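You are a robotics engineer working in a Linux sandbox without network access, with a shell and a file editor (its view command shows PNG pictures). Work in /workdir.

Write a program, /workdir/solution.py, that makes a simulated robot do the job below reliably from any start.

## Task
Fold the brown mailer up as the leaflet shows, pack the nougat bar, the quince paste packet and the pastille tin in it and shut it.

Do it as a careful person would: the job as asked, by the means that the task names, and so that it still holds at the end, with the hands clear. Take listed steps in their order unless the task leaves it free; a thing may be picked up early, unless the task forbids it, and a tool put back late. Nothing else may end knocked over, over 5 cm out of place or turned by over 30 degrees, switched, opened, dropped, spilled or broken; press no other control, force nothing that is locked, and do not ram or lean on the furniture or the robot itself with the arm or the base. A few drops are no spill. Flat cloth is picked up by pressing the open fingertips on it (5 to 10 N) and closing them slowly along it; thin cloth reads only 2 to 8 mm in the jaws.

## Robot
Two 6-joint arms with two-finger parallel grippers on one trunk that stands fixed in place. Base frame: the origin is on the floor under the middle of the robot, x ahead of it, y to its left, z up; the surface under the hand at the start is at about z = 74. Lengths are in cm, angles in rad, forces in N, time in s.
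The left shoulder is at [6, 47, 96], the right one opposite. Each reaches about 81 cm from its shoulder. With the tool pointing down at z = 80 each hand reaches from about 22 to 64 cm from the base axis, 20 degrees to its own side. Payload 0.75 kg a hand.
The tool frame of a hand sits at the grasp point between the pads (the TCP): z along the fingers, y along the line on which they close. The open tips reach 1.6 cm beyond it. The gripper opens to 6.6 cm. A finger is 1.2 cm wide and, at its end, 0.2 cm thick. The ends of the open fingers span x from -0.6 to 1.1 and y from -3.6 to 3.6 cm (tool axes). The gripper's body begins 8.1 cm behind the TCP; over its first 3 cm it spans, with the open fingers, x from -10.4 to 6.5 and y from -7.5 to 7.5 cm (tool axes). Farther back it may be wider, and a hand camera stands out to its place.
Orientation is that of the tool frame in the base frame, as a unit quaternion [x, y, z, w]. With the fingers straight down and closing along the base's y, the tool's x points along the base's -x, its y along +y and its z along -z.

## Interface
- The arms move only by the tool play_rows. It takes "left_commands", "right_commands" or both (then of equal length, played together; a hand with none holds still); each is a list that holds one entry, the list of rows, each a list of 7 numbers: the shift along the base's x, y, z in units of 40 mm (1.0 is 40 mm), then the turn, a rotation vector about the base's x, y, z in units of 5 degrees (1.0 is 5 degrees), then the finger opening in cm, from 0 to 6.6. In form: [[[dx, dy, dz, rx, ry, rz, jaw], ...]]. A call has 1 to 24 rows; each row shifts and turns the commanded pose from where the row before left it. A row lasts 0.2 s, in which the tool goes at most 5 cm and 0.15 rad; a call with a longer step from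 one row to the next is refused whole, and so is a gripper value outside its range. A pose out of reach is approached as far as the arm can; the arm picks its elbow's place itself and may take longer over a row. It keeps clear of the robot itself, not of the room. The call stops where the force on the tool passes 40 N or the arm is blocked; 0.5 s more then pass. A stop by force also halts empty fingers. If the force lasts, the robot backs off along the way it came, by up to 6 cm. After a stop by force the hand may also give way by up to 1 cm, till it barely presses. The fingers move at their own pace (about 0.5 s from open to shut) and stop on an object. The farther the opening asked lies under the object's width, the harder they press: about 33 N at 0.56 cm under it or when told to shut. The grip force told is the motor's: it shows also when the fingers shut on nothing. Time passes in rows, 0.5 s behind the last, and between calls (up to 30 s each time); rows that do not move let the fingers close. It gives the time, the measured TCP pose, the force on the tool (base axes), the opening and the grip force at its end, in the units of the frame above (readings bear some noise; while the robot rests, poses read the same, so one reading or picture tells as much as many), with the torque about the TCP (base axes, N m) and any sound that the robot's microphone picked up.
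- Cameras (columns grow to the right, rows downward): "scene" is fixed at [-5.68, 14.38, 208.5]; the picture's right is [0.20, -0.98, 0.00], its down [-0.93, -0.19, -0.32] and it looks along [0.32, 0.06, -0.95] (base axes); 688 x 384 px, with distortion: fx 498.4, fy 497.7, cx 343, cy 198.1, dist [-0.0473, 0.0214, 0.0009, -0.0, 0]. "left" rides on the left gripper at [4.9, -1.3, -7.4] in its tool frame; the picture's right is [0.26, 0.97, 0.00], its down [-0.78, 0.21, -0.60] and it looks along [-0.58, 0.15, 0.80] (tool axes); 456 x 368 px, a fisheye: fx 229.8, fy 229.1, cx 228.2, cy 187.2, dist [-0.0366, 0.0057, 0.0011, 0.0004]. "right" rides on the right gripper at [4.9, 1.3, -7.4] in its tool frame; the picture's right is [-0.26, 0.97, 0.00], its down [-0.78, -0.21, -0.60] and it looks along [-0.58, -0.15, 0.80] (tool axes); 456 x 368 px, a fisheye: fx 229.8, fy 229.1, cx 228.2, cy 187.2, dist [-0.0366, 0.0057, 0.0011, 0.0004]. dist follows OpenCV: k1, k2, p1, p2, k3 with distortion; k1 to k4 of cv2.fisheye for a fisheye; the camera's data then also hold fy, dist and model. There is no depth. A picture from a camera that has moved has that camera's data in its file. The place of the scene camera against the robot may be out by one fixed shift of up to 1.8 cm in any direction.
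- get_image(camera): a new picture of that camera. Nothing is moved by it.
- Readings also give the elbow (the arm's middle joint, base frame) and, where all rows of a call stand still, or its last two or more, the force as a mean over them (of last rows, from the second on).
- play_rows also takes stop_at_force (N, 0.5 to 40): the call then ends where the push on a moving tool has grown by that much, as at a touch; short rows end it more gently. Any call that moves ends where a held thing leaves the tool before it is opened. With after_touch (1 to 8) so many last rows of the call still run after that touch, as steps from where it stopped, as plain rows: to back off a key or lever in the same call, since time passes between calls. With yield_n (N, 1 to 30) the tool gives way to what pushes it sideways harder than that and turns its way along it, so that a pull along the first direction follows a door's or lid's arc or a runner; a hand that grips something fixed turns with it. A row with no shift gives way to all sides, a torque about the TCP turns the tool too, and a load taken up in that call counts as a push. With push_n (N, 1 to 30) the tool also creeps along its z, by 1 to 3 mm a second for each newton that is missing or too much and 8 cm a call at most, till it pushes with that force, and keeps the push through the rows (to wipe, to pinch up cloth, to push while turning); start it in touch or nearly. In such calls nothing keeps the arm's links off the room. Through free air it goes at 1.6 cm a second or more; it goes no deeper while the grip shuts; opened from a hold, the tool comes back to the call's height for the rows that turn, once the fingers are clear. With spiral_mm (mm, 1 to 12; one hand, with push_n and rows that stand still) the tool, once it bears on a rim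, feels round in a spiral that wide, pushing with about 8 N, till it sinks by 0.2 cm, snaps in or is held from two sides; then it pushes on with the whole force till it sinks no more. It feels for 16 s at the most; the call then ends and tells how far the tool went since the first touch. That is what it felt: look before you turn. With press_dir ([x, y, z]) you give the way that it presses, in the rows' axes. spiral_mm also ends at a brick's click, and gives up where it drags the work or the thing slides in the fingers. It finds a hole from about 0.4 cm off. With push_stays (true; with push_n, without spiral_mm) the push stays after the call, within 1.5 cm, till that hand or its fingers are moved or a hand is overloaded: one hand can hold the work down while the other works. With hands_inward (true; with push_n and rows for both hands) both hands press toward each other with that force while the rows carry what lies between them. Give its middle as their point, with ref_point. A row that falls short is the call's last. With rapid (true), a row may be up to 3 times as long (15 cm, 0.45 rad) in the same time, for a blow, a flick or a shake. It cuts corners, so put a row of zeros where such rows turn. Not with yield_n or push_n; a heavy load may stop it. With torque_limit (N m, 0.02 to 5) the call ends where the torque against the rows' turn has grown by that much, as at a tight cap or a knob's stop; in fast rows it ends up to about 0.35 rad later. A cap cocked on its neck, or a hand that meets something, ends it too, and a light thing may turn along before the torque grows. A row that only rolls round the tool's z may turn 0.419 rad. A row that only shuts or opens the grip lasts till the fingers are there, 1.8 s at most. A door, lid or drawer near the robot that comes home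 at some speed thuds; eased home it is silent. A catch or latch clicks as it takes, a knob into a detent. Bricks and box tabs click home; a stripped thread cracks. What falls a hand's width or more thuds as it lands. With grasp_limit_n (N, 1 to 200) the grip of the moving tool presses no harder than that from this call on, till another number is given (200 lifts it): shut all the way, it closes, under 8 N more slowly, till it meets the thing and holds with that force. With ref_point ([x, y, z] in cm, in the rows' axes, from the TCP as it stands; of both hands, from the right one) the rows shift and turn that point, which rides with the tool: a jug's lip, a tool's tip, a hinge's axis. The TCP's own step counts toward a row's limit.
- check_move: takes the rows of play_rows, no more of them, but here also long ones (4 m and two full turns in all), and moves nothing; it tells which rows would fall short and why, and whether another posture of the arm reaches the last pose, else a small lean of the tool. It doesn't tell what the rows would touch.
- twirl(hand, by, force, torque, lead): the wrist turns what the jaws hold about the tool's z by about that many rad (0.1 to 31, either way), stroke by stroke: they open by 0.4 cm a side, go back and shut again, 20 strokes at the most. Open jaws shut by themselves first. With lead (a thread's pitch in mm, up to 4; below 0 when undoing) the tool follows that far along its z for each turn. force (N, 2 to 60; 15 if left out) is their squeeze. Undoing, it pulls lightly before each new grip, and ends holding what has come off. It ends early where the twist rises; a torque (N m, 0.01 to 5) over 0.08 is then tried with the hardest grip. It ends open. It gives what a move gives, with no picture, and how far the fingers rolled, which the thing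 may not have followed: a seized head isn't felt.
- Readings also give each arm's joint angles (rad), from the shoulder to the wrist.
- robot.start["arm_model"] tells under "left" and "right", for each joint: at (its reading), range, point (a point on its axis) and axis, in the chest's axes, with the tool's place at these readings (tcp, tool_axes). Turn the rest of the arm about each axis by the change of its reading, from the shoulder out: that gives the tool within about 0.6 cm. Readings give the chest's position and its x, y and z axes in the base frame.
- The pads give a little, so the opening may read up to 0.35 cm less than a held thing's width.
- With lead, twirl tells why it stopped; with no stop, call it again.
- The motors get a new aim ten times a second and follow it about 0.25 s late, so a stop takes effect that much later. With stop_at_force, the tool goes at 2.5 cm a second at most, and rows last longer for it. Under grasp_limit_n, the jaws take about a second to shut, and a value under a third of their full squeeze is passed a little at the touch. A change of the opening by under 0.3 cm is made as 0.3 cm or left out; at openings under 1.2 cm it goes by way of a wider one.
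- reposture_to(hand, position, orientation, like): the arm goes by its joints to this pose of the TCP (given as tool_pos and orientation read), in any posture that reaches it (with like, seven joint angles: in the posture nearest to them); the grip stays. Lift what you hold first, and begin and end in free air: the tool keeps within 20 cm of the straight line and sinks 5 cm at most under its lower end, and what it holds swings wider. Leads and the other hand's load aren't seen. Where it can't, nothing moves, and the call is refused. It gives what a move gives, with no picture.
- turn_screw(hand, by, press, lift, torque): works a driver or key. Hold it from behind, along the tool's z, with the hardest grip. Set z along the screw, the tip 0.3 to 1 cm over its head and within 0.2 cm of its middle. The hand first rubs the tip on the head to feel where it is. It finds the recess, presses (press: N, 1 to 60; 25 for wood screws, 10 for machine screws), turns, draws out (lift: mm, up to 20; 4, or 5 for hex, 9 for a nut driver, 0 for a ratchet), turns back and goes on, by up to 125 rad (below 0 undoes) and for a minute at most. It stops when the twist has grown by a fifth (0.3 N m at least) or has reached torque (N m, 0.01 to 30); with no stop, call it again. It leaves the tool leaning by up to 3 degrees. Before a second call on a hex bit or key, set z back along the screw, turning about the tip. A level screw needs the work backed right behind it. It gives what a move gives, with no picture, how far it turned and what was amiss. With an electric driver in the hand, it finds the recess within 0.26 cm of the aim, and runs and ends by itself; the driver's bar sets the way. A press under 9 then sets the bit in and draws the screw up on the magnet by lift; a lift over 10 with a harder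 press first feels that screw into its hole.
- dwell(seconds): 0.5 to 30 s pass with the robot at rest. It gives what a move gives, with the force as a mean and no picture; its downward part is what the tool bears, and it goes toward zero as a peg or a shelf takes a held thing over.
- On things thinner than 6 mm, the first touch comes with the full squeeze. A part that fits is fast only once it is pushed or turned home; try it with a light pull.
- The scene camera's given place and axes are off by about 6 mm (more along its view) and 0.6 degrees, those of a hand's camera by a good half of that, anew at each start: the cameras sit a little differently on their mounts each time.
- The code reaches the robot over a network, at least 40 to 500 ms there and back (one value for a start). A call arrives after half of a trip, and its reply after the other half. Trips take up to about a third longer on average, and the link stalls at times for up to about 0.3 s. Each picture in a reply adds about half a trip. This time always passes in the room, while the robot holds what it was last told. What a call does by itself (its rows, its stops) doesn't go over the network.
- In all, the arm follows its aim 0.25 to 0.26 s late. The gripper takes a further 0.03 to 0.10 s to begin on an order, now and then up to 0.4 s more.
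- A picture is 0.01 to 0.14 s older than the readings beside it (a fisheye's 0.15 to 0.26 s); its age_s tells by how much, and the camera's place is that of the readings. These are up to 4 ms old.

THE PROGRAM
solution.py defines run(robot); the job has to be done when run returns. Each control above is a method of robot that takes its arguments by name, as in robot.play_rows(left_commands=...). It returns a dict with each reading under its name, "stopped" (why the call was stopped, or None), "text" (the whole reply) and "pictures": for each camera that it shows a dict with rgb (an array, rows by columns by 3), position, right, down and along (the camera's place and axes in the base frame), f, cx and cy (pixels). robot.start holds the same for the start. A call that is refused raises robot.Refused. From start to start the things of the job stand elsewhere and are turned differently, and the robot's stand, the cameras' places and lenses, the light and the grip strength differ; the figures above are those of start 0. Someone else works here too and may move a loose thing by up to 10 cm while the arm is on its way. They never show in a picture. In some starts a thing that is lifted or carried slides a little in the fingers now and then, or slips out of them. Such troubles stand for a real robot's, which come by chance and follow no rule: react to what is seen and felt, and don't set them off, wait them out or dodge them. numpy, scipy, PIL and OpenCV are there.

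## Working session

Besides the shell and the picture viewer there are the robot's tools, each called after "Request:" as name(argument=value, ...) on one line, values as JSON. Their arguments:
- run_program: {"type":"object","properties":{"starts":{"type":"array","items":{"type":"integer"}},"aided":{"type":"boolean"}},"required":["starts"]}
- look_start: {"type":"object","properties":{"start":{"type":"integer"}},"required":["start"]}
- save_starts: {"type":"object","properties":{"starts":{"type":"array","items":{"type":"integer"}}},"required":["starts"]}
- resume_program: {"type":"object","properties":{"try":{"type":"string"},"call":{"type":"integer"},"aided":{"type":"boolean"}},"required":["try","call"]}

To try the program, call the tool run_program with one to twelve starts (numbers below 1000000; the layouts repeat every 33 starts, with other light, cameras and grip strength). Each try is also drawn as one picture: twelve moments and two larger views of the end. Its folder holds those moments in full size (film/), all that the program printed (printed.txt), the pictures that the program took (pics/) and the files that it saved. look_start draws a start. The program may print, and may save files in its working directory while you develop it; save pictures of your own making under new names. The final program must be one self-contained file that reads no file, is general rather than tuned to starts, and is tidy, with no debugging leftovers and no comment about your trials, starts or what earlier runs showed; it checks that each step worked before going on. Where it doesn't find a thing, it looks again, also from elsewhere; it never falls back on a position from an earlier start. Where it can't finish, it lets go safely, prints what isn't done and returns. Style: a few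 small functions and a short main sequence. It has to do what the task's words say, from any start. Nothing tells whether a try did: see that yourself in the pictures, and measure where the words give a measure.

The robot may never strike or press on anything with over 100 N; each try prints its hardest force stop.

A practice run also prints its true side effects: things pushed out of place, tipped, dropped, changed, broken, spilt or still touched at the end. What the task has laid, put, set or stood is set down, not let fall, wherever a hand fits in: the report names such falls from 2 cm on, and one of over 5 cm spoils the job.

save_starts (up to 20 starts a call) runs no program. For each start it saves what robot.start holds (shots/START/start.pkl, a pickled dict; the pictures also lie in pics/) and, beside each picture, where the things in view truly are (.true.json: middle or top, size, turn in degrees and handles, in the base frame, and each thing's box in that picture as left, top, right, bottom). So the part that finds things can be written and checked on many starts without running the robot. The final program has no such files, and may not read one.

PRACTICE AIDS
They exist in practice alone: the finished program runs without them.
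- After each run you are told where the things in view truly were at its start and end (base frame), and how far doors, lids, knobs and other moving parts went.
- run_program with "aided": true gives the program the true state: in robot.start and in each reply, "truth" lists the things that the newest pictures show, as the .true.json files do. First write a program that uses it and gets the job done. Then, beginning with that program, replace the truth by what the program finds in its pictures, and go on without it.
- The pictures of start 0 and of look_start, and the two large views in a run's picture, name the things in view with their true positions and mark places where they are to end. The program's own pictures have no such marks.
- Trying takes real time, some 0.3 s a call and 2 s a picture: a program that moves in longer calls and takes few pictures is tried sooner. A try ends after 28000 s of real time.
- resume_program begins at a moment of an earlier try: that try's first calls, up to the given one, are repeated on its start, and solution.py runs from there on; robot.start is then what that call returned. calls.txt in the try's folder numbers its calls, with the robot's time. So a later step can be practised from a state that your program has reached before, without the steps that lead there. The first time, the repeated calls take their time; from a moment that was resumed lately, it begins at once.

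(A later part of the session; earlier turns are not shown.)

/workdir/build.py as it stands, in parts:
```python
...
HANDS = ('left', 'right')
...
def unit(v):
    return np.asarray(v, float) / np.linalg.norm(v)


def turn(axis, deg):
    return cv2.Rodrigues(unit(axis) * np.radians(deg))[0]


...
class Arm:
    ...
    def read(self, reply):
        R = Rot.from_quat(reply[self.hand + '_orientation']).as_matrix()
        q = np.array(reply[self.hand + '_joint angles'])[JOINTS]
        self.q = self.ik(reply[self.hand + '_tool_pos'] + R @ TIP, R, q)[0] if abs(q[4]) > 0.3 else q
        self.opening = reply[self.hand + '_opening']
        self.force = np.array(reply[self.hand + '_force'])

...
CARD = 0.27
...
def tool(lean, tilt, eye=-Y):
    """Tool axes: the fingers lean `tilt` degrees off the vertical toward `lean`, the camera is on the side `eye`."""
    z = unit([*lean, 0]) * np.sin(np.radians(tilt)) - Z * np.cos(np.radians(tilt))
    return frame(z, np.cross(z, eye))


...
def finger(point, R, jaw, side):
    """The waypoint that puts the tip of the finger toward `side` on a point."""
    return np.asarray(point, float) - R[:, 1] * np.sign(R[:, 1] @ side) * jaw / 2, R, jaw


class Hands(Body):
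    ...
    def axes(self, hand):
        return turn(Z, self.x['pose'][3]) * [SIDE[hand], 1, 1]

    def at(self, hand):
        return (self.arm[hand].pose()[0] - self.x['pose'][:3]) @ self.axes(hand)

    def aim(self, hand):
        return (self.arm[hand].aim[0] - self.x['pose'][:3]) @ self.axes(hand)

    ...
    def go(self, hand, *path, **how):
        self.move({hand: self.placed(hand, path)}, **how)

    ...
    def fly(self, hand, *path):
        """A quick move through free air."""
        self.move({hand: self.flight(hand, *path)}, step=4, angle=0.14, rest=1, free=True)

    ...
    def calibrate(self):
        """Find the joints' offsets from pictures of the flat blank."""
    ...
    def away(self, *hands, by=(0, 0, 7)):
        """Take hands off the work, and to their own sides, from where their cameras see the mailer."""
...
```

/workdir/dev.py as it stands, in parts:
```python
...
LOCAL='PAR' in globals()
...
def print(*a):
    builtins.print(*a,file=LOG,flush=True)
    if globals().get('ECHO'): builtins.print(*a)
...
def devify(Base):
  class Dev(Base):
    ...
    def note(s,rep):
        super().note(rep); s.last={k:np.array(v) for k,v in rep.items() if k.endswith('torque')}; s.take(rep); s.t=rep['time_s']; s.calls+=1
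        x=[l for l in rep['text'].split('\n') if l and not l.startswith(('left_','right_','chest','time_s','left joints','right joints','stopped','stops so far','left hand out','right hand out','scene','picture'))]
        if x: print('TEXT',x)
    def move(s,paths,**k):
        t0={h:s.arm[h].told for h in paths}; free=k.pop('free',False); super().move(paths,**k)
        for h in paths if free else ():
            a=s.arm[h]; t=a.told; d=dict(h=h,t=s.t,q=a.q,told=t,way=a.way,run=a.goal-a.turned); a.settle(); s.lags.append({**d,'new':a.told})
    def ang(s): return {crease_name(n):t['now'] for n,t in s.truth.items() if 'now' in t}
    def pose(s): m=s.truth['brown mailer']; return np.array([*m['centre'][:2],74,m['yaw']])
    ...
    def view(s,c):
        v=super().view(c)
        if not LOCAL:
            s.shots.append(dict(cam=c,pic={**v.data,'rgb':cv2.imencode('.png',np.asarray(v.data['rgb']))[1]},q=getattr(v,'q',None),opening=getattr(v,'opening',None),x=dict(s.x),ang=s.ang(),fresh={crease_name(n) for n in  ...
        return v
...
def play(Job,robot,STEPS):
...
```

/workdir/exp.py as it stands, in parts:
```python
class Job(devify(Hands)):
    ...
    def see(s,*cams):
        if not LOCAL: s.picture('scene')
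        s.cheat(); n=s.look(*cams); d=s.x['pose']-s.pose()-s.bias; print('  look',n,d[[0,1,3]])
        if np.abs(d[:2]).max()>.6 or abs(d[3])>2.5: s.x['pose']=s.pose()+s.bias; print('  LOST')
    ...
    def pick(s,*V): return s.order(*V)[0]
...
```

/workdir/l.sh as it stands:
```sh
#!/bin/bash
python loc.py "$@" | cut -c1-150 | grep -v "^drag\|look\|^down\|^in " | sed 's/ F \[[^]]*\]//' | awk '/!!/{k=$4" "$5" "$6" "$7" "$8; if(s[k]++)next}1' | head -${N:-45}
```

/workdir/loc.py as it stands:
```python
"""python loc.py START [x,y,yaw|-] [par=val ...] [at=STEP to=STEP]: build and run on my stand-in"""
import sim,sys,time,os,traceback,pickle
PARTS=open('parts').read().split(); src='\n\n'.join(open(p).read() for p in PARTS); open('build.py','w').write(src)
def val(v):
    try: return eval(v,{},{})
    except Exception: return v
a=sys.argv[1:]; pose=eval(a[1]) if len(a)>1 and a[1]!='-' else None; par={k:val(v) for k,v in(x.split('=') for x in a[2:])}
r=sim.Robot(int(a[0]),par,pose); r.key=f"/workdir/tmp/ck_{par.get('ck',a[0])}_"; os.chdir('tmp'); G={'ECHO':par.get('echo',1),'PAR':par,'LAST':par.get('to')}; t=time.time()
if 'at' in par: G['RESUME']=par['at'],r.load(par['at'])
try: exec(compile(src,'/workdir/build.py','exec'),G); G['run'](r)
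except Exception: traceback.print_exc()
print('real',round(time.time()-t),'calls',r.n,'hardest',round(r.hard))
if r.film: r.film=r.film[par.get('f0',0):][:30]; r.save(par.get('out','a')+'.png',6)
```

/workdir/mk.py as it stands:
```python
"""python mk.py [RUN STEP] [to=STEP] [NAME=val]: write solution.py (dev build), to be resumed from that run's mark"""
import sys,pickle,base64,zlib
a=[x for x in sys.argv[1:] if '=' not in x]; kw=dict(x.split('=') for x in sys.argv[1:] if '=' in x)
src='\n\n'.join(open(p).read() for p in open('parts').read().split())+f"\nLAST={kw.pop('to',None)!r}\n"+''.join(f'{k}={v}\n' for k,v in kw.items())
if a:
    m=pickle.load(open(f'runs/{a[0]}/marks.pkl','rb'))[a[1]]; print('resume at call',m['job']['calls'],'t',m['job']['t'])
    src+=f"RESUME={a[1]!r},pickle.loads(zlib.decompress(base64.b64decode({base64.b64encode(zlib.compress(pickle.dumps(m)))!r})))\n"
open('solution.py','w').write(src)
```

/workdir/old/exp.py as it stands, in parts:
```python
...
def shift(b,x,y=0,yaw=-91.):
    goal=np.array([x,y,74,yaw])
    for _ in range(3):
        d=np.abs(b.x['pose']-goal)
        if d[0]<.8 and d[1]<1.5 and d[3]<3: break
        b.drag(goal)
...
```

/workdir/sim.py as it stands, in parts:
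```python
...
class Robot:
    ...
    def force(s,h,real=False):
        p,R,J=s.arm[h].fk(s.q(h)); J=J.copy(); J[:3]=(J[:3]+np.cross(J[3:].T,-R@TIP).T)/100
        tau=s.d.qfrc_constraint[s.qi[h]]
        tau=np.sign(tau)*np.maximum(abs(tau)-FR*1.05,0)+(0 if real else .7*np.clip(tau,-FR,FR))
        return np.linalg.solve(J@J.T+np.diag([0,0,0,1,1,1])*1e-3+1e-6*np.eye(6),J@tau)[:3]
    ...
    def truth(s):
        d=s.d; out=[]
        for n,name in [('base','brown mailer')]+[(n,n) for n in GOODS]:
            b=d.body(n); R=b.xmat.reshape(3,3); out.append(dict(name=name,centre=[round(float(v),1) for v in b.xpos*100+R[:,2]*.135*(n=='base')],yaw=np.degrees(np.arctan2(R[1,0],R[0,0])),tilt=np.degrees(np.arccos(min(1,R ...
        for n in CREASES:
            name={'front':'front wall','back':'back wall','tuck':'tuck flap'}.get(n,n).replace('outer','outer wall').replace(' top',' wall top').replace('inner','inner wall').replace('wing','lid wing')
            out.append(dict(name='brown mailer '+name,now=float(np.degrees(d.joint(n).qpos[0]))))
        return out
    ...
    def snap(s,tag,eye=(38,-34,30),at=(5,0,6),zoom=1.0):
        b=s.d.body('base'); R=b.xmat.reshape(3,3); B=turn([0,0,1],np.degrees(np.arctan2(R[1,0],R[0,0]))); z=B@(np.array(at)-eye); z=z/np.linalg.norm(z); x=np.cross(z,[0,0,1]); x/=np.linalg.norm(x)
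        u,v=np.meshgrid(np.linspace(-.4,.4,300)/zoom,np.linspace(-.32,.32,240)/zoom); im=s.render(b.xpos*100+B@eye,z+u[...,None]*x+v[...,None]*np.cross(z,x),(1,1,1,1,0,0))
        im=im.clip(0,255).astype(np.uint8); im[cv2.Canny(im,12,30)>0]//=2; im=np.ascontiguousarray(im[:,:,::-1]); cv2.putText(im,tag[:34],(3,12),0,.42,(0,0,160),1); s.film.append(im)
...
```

View /workdir/tmp/b.png

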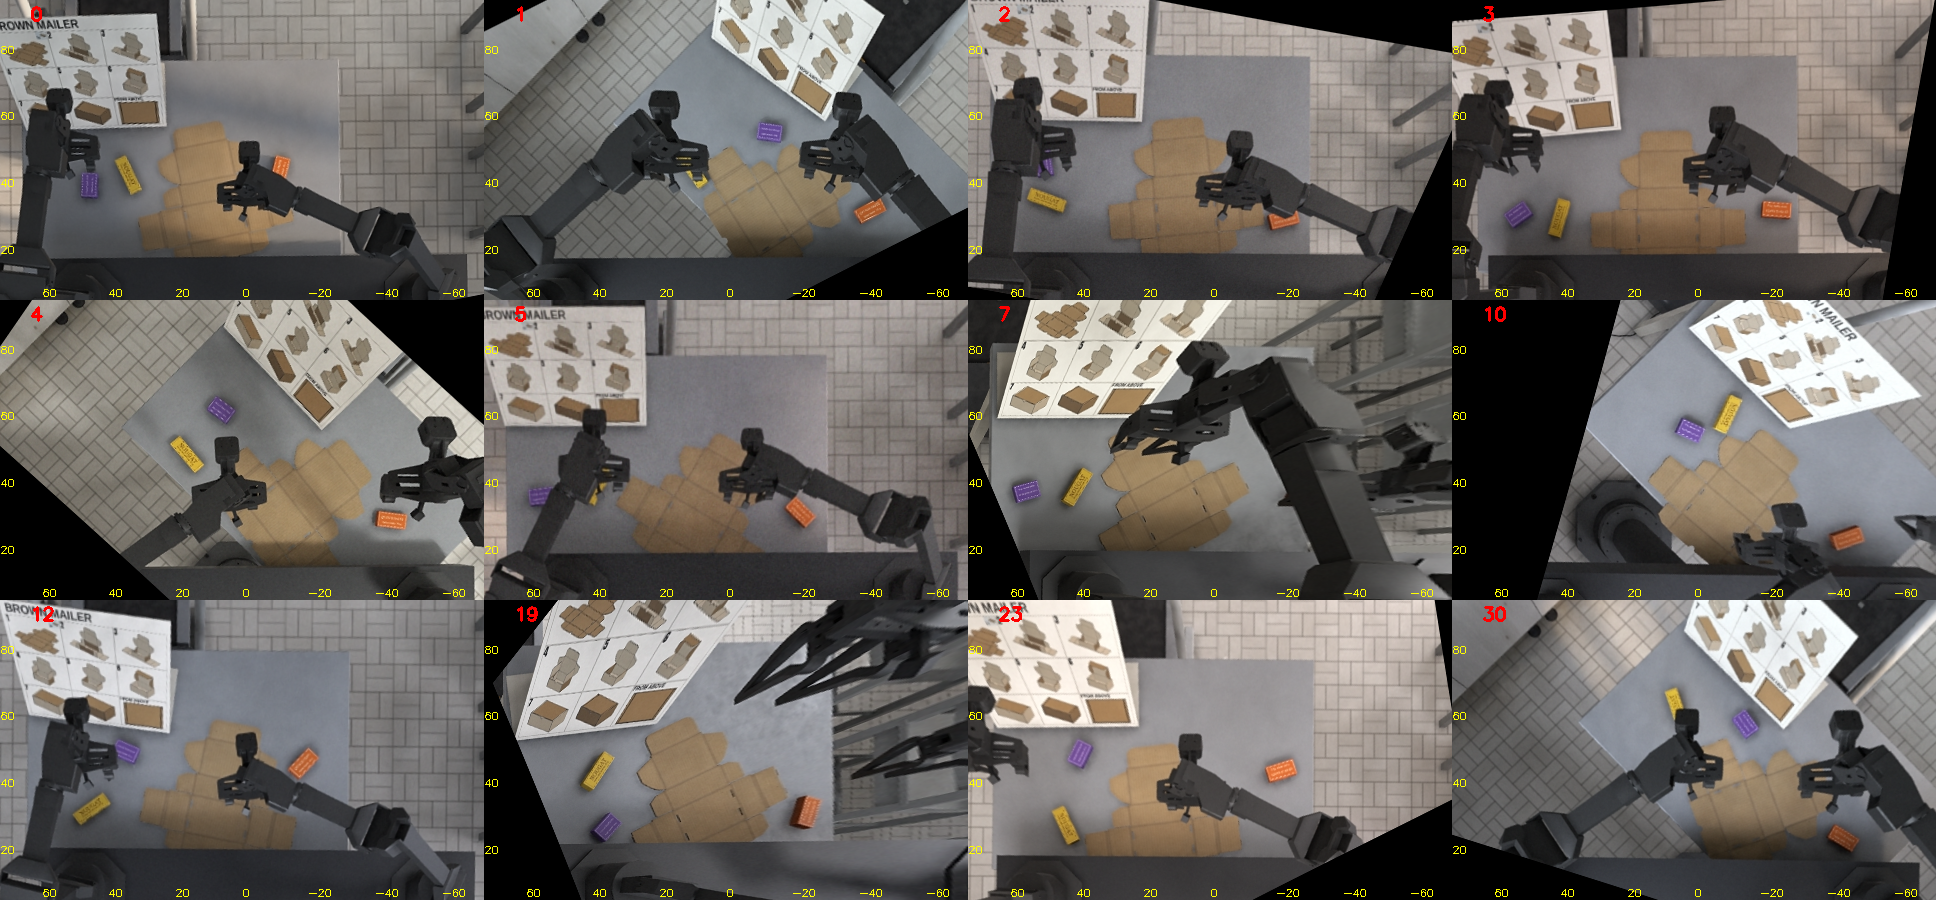

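```bash
cd /workdir && cp exp.py exp_main.py && python - <<'E'
s=open('dev.py').read()
s=s.replace("        if x: print('TEXT',x)\n","        if x: print('TEXT',x)\n        if 'out of reach' in rep['text']: print('TEXT',[l for l in rep['text'].split('\\n') if 'out of reach' in l])\n")
open('dev.py','w').write(s)
s=open('exp.py').read()
a=s.index("STEPS=")
s=s[:a]+'''
def bridge(b,hand,edge,out,lean,top,N,press,crease,fine=False):
    edge,out=np.array([*edge,0.]),np.array([*out,0.]); axis=np.cross(out,Z); t=unit(axis*np.sign(axis@[-1,1,0]))
    R0=tool(t[:2],abs(lean),-t) if lean>0 else tool(-t[:2],-lean,-t); drop=.55*abs(np.sin(np.radians(lean)))*Z
    def outer(d,z,a,jaw=6.6): return finger(edge+d*out+z*Z+drop,turn(axis,a)@R0,jaw,out)
    def inner(a,jaw): p,R,_=finger(edge-6.6*out+CARD*Z+drop,turn(axis,a)@R0,6.3,-out); return p,R,jaw
    def log(tag,snap=False):
        a=b.arm[hand]; R=b.axes(hand).T@a.pose()[1]; y=R[:,1]*np.sign(R[:,1]@out); o=b.at(hand)+y*a.opening/2-edge-drop; m=b.truth['brown mailer']
        print(' ',tag,'jaw',a.opening,'out %.2f along %.2f z %.2f tilt %.1f'%(o@out,o@t,o[2],np.degrees(np.arcsin(y[2]))),'F',(a.force@b.axes(hand)).round(),'ANG %.1f'%b.ang().get(crease,-99),m['centre'][:2],round(m['yaw']))
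        if snap and LOCAL: b.robot.snap(tag)
    print('bridge',crease,lean,top,N,press)
    b.fly(hand,outer(1,6,-8),outer(.7,1.5,-8)); b.see(hand)
    b.go(hand,outer(.7,.8,-8),outer(.7,0,-7),(None,None,None,-2*Z),outer(-.5,0,-6),step=.5,grasp_limit_n=N); log('touch')
    b.go(hand,outer(-.3,0,-3)+(-press*Z,),(None,None,6.0),angle=.03,rest=2); log('shut',True)
    if fine: b.view(hand)
    if fine:
        for a in (-2,-1,0,1.5,3,6): b.go(hand,inner(a,5.2)); log(f'a{a}')
        b.view(hand); b.go(hand,inner(top,5.2),angle=.05)
    else: b.go(hand,inner(0,5.2),inner(1.5,5.2),inner(3,5.2),inner(6,5.2),inner(top,5.2),angle=.05)
    log('top',True); b.view(hand)
    if top<20: b.go(hand,inner(0,5.2),angle=.05); log('back')
    p=b.aim(hand); b.go(hand,(None,None,6.6,0*Z),(p+.5*out+Z,),(p+1.5*out+5*Z,),outer(1,8,-8),grasp_limit_n=200,free=True); b.see(hand); log('off',True)
def place(b):
    b.calibrate(); b.bias=b.x['pose']-b.pose(); b.seed=int(abs(b.bias[3])*1e4); print('calib',b.bias,np.degrees(b.x['right joints']))
    shift(b,33,2,-97); b.away('left')
def t1(b):
    for lean,N,press,fine in ((30,4,12,True),(30,3,10,False),(30,6,14,False),(30,9,18,False)): bridge(b,'right',(13.9,18.8),(1,0),lean,12,N,press,'right wing',fine)
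def t2(b): bridge(b,'right',(13.9,18.8),(1,0),36,38,b.pick(4,6),13,'right wing')
def t3(b):
    for lean,N,press,fine in ((0,5,12,True),(15,7,12,False)): bridge(b,'right',(22.92,0),(1,0),lean,12,N,press,'right inner',fine)
    bridge(b,'right',(22.92,0),(1,0),15,38,b.pick(4,6),11,'right inner')
def t4(b):
    shift(b,39,0,-92); b.away('left')
    bridge(b,'right',(6,-12.1),(0,-1),30,12,5,12,'front',True); bridge(b,'right',(6,-12.1),(0,-1),30,38,b.pick(5,8),11,'front')
def safe(f):
    def g(b):
        try: f(b)
        except Failed as e:
            print('FAILED',e); b.move({h:[(b.arm[h].aim[0]+8*Z,None,6.6,0*Z)] for h in HANDS},free=True,grasp_limit_n=200)
    return g
STEPS=[('place',place),('t1',safe(t1)),('t2',safe(t2)),('t3',safe(t3)),('t4',safe(t4))]
def run(robot): play(Start,robot,STEPS)
'''
open('exp.py','w').write(s)
E
N=150 ./l.sh 26 - ck=x
```

```text
== place 0 0
calib [0.09 0.12 0.   0.05] [-0.01  0.29 -0.02  0.5   0.2   0.57]
== t1 19 31
bridge right wing 30 12 4 12
  touch jaw 6.63 out 0.12 along -0.02 z -0.06 tilt -4.9 ANG 0.0 [33.1, 2.3] -97
  shut jaw 6.22 out -0.00 along -0.04 z -0.07 tilt -2.3 ANG 0.0 [33.1, 2.3] -97
  a-2 jaw 6.2 out -0.01 along -0.03 z -0.01 tilt -1.7 ANG 0.6 [33.1, 2.3] -97
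  a-1 jaw 6.17 out -0.03 along -0.03 z 0.10 tilt -0.7 ANG 1.6 [33.1, 2.3] -97
  a0 jaw 6.15 out -0.04 along -0.02 z 0.20 tilt 0.2 ANG 2.6 [33.1, 2.3] -97
  a1.5 jaw 6.12 out -0.06 along -0.01 z 0.37 tilt 1.7 ANG 4.2 [33.1, 2.3] -97
  a3 jaw 6.09 out -0.08 along -0.01 z 0.53 tilt 3.2 ANG 5.7 [33.1, 2.3] -97
  a6 jaw 6.05 out -0.14 along -0.01 z 0.85 tilt 6.2 ANG 8.8 [33.1, 2.3] -97
  top jaw 5.97 out -0.30 along -0.01 z 1.45 tilt 12.1 ANG 14.9 [33.1, 2.3] -97
  back jaw 5.96 out -0.09 along 0.02 z 0.22 tilt 0.4 ANG 2.0 [33.1, 2.3] -97
  off jaw 6.6 out 1.56 along -0.14 z 8.00 tilt -8.0 ANG 2.0 [33.0, 2.6] -97
bridge right wing 30 12 3 10
  touch jaw 6.63 out 0.11 along -0.02 z -0.07 tilt -4.9 ANG 2.1 [33.0, 2.6] -97
  shut jaw 6.26 out -0.01 along -0.03 z -0.07 tilt -2.3 ANG 2.1 [33.0, 2.6] -97
  top jaw 6.15 out -0.28 along -0.04 z 1.48 tilt 12.0 ANG 18.0 [33.0, 2.6] -97
  back jaw 6.16 out -0.05 along -0.01 z 0.21 tilt 0.3 ANG 5.0 [33.0, 2.6] -97
  off jaw 6.6 out 1.51 along -0.10 z 8.00 tilt -8.0 ANG 4.9 [32.9, 2.9] -96
bridge right wing 30 12 6 14
  touch jaw 6.63 out 0.11 along -0.02 z -0.07 tilt -4.9 ANG 5.0 [32.9, 2.9] -96
  shut jaw 6.08 out -0.04 along -0.04 z -0.07 tilt -2.3 ANG 5.1 [32.9, 2.9] -96
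  top jaw 5.89 out -0.32 along -0.05 z 1.42 tilt 12.0 ANG 21.0 [32.9, 2.9] -96
  back jaw 5.84 out -0.12 along -0.01 z 0.20 tilt 0.3 ANG 8.8 [32.9, 2.9] -96
  off jaw 6.6 out 1.31 along -0.10 z 8.00 tilt -8.0 ANG 8.8 [32.9, 3.0] -95
bridge right wing 30 12 9 18
  touch jaw 6.63 out 0.10 along -0.02 z -0.07 tilt -4.9 ANG 8.8 [32.9, 3.0] -95
  shut jaw 6.09 out -0.06 along -0.04 z -0.07 tilt -2.3 ANG 9.2 [32.9, 3.0] -95
   !! call 66: force in row 6
FAILED a move was stopped: force in row 6
== t2 67 88
bridge right wing 36 38 4 13
  touch jaw 6.65 out 0.58 along -0.14 z -0.07 tilt -4.2 ANG 12.5 [32.8, 3.2] -95
  shut jaw 6.02 out -0.05 along -0.14 z -0.07 tilt -2.4 ANG 12.5 [32.8, 3.2] -95
FAILED the right hand cannot reach [51. -8. 76.] 0.0 [ 0.97  1.23  0.64 -0.8   1.42  1.07]
== t3 73 97
bridge right inner 0 12 5 12
  touch jaw 6.64 out 0.05 along -0.08 z -0.03 tilt -5.1 ANG -0.1 [32.7, 3.2] -95
  shut jaw 6.06 out -0.04 along -0.09 z -0.03 tilt -2.1 ANG 0.3 [32.7, 3.2] -95
  a-2 jaw 6.0 out -0.08 along -0.09 z 0.05 tilt -1.4 ANG 0.9 [32.7, 3.3] -95
  a-1 jaw 5.94 out -0.11 along -0.08 z 0.16 tilt -0.4 ANG 1.6 [32.7, 3.3] -95
  a0 jaw 5.88 out -0.14 along -0.08 z 0.27 tilt 0.6 ANG 2.3 [32.7, 3.3] -95
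  a1.5 jaw 5.83 out -0.17 along -0.07 z 0.44 tilt 2.1 ANG 3.4 [32.7, 3.4] -95
  a3 jaw 5.77 out -0.21 along -0.07 z 0.60 tilt 3.6 ANG 4.4 [32.7, 3.4] -95
  a6 jaw 5.72 out -0.27 along -0.06 z 0.94 tilt 6.7 ANG 7.0 [32.7, 3.4] -95
  top jaw 5.17 out -0.90 along -0.06 z 1.31 tilt 12.1 ANG 0.5 [32.7, 3.4] -95
  back jaw 5.2 out -0.81 along -0.04 z 0.22 tilt 0.0 ANG 0.4 [32.7, 3.4] -95
  off jaw 6.6 out 1.70 along 0.02 z 8.00 tilt -8.0 ANG 0.1 [32.9, 3.9] -95
bridge right inner 15 12 7 12
  touch jaw 6.67 out 0.76 along -0.05 z -0.03 tilt -3.6 ANG 0.1 [32.9, 3.9] -95
  shut jaw 6.02 out -0.07 along -0.05 z -0.02 tilt -2.1 ANG 0.3 [32.9, 3.9] -95
  top jaw 5.76 out -0.34 along -0.05 z 1.58 tilt 12.6 ANG 13.4 [32.9, 4.0] -95
  back jaw 5.19 out -0.66 along -0.02 z 0.22 tilt 0.2 ANG 1.0 [32.9, 4.0] -95
  off jaw 6.6 out 1.67 along 0.02 z 8.00 tilt -8.0 ANG 0.5 [33.1, 4.6] -95
bridge right inner 15 38 4 11
  touch jaw 6.67 out 0.77 along -0.05 z -0.03 tilt -3.6 ANG 0.6 [33.1, 4.6] -95
  shut jaw 6.02 out -0.09 along -0.05 z -0.02 tilt -2.1 ANG 0.5 [33.1, 4.6] -96
  top jaw 5.99 out -1.67 along -0.05 z 4.07 tilt 38.1 ANG 38.1 [33.1, 4.7] -96
  off jaw 6.6 out 1.10 along -0.03 z 8.00 tilt -8.0 ANG 21.0 [33.1, 4.7] -95
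== t4 113 146
bridge front 30 12 5 12
   !! call 125: near right rail / platform 0
  touch jaw 6.63 out 0.11 along -0.06 z -0.03 tilt -5.0 ANG 0.0 [38.4, 0.3] -92
  shut jaw 6.12 out 0.03 along -0.07 z -0.04 tilt -2.3 ANG 0.0 [38.4, 0.3] -92
  a-2 jaw 6.08 out 0.02 along -0.07 z 0.01 tilt -1.8 ANG 0.4 [38.4, 0.3] -92
  a-1 jaw 6.04 out -0.00 along -0.07 z 0.12 tilt -0.8 ANG 1.2 [38.4, 0.3] -92
  a0 jaw 6.01 out -0.02 along -0.06 z 0.23 tilt 0.2 ANG 2.0 [38.4, 0.3] -92
  a1.5 jaw 5.97 out -0.05 along -0.06 z 0.40 tilt 1.7 ANG 3.2 [38.4, 0.3] -92
  a3 jaw 5.94 out -0.07 along -0.06 z 0.57 tilt 3.2 ANG 4.5 [38.5, 0.3] -92
  a6 jaw 5.91 out -0.14 along -0.06 z 0.89 tilt 6.1 ANG 7.1 [38.5, 0.3] -92
  top jaw 5.86 out -0.31 along -0.06 z 1.54 tilt 12.1 ANG 12.4 [38.5, 0.3] -92
  back jaw 5.81 out -0.09 along -0.03 z 0.24 tilt 0.3 ANG 0.3 [38.5, 0.3] -92
  off jaw 6.6 out 1.43 along 0.06 z 8.00 tilt -8.0 ANG 0.0 [38.8, 0.4] -91
bridge front 30 38 5 11
  touch jaw 6.63 out 0.11 along -0.05 z -0.04 tilt -5.0 ANG 0.0 [38.8, 0.4] -91
  shut jaw 6.12 out 0.02 along -0.08 z -0.05 tilt -2.3 ANG 0.0 [38.8, 0.4] -91
  top jaw 6.03 out -1.67 along -0.09 z 4.04 tilt 37.8 ANG 38.7 [38.8, 0.4] -91
  off jaw 6.6 out 1.09 along -0.03 z 8.02 tilt -8.0 ANG 23.7 [38.9, 0.4] -91
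== last 150 195
time 195.3
real 56 calls 150 hardest 40
```

View /workdir/tmp/a.png

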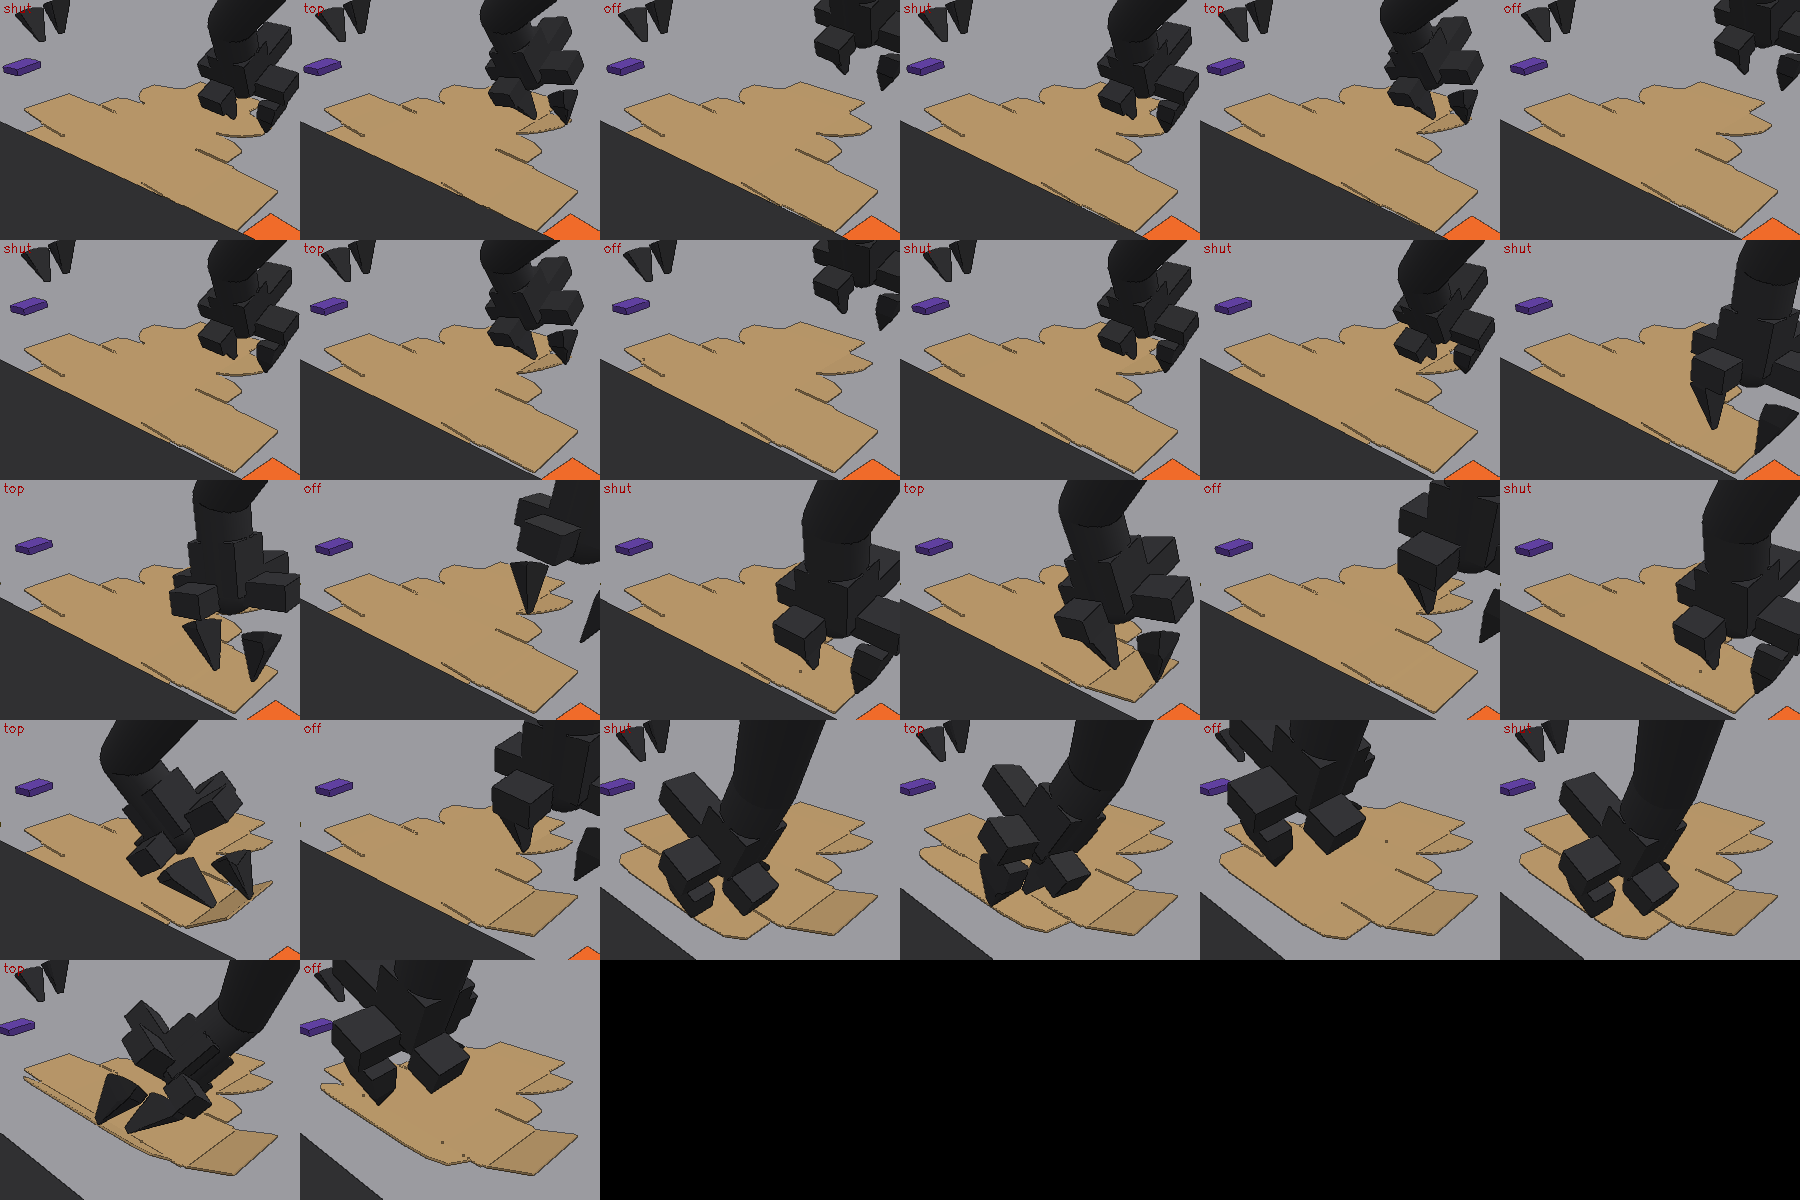

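```bash
cd /workdir && sed -i "s/shift(b,33,2,-97)/shift(b,31.5,0,-97)/; s/(30,9,18,False)): bridge(b,'right',(13.9,18.8),(1,0),lean,12/(15,8,14,False)): bridge(b,'right',(13.9,18.8),(1,0),lean,7/; s/(1,0),36,38/(1,0),36,33/" exp.py && N=150 ./l.sh 26 - ck=x | grep -v "^  a\|touch\|back\|off"; python mk.py
```

```text
== place 0 0
calib [0.09 0.12 0.   0.05] [-0.01  0.29 -0.02  0.5   0.2   0.57]
== t1 19 31
bridge right wing 30 7 4 12
  shut jaw 6.2 out -0.00 along -0.04 z -0.07 tilt -2.3 ANG 0.0 [31.7, 0.4] -97
  top jaw 5.99 out -0.17 along -0.01 z 0.95 tilt 7.2 ANG 9.7 [31.7, 0.4] -97
bridge right wing 30 7 3 10
  shut jaw 6.24 out -0.01 along -0.04 z -0.07 tilt -2.3 ANG 2.1 [31.6, 0.7] -97
  top jaw 6.17 out -0.15 along -0.04 z 0.97 tilt 7.1 ANG 12.5 [31.6, 0.8] -97
bridge right wing 30 7 6 14
  shut jaw 6.1 out -0.02 along -0.05 z -0.07 tilt -2.3 ANG 4.0 [31.6, 1.0] -96
  top jaw 5.96 out -0.17 along -0.05 z 0.94 tilt 7.1 ANG 14.5 [31.6, 1.0] -96
bridge right wing 15 7 8 14
  shut jaw 6.03 out -0.07 along -0.07 z -0.06 tilt -2.3 ANG 6.1 [31.5, 1.2] -95
  top jaw 5.83 out -0.22 along -0.07 z 0.94 tilt 7.4 ANG 17.1 [31.5, 1.2] -95
== t2 71 89
bridge right wing 36 33 4 13
  shut jaw 6.09 out -0.10 along -0.04 z -0.07 tilt -2.4 ANG 8.6 [31.5, 1.2] -95
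   !! call 77: force in row 15
FAILED a move was stopped: force in row 15
== t3 78 102
bridge right inner 0 12 5 12
  shut jaw 6.05 out -0.09 along -0.04 z -0.03 tilt -2.2 ANG 0.2 [31.4, 1.5] -94
  top jaw 5.18 out -0.93 along -0.06 z 1.31 tilt 12.0 ANG 0.5 [31.4, 1.6] -94
bridge right inner 15 12 7 12
  shut jaw 6.04 out -0.06 along -0.04 z -0.02 tilt -2.1 ANG 0.4 [31.5, 2.2] -94
  top jaw 5.78 out -0.34 along -0.05 z 1.59 tilt 12.6 ANG 13.4 [31.5, 2.2] -94
bridge right inner 15 38 4 11
  shut jaw 6.02 out -0.08 along -0.06 z -0.02 tilt -2.1 ANG 0.5 [31.7, 2.8] -95
  top jaw 6.0 out -1.66 along -0.05 z 4.08 tilt 38.1 ANG 38.1 [31.7, 2.9] -95
== t4 118 152
bridge front 30 12 5 12
   !! call 130: near right rail / platform 0
  shut jaw 6.12 out 0.01 along -0.07 z -0.03 tilt -2.3 ANG 0.0 [38.3, 0.1] -92
  top jaw 5.86 out -0.31 along -0.06 z 1.54 tilt 12.1 ANG 12.4 [38.4, 0.2] -92
bridge front 30 38 5 11
  shut jaw 6.12 out 0.02 along -0.07 z -0.05 tilt -2.3 ANG 0.0 [38.7, 0.2] -91
  top jaw 6.03 out -1.66 along -0.08 z 4.04 tilt 37.8 ANG 38.7 [38.7, 0.2] -91
== last 155 202
time 201.7
real 68 calls 155 hardest 41
```

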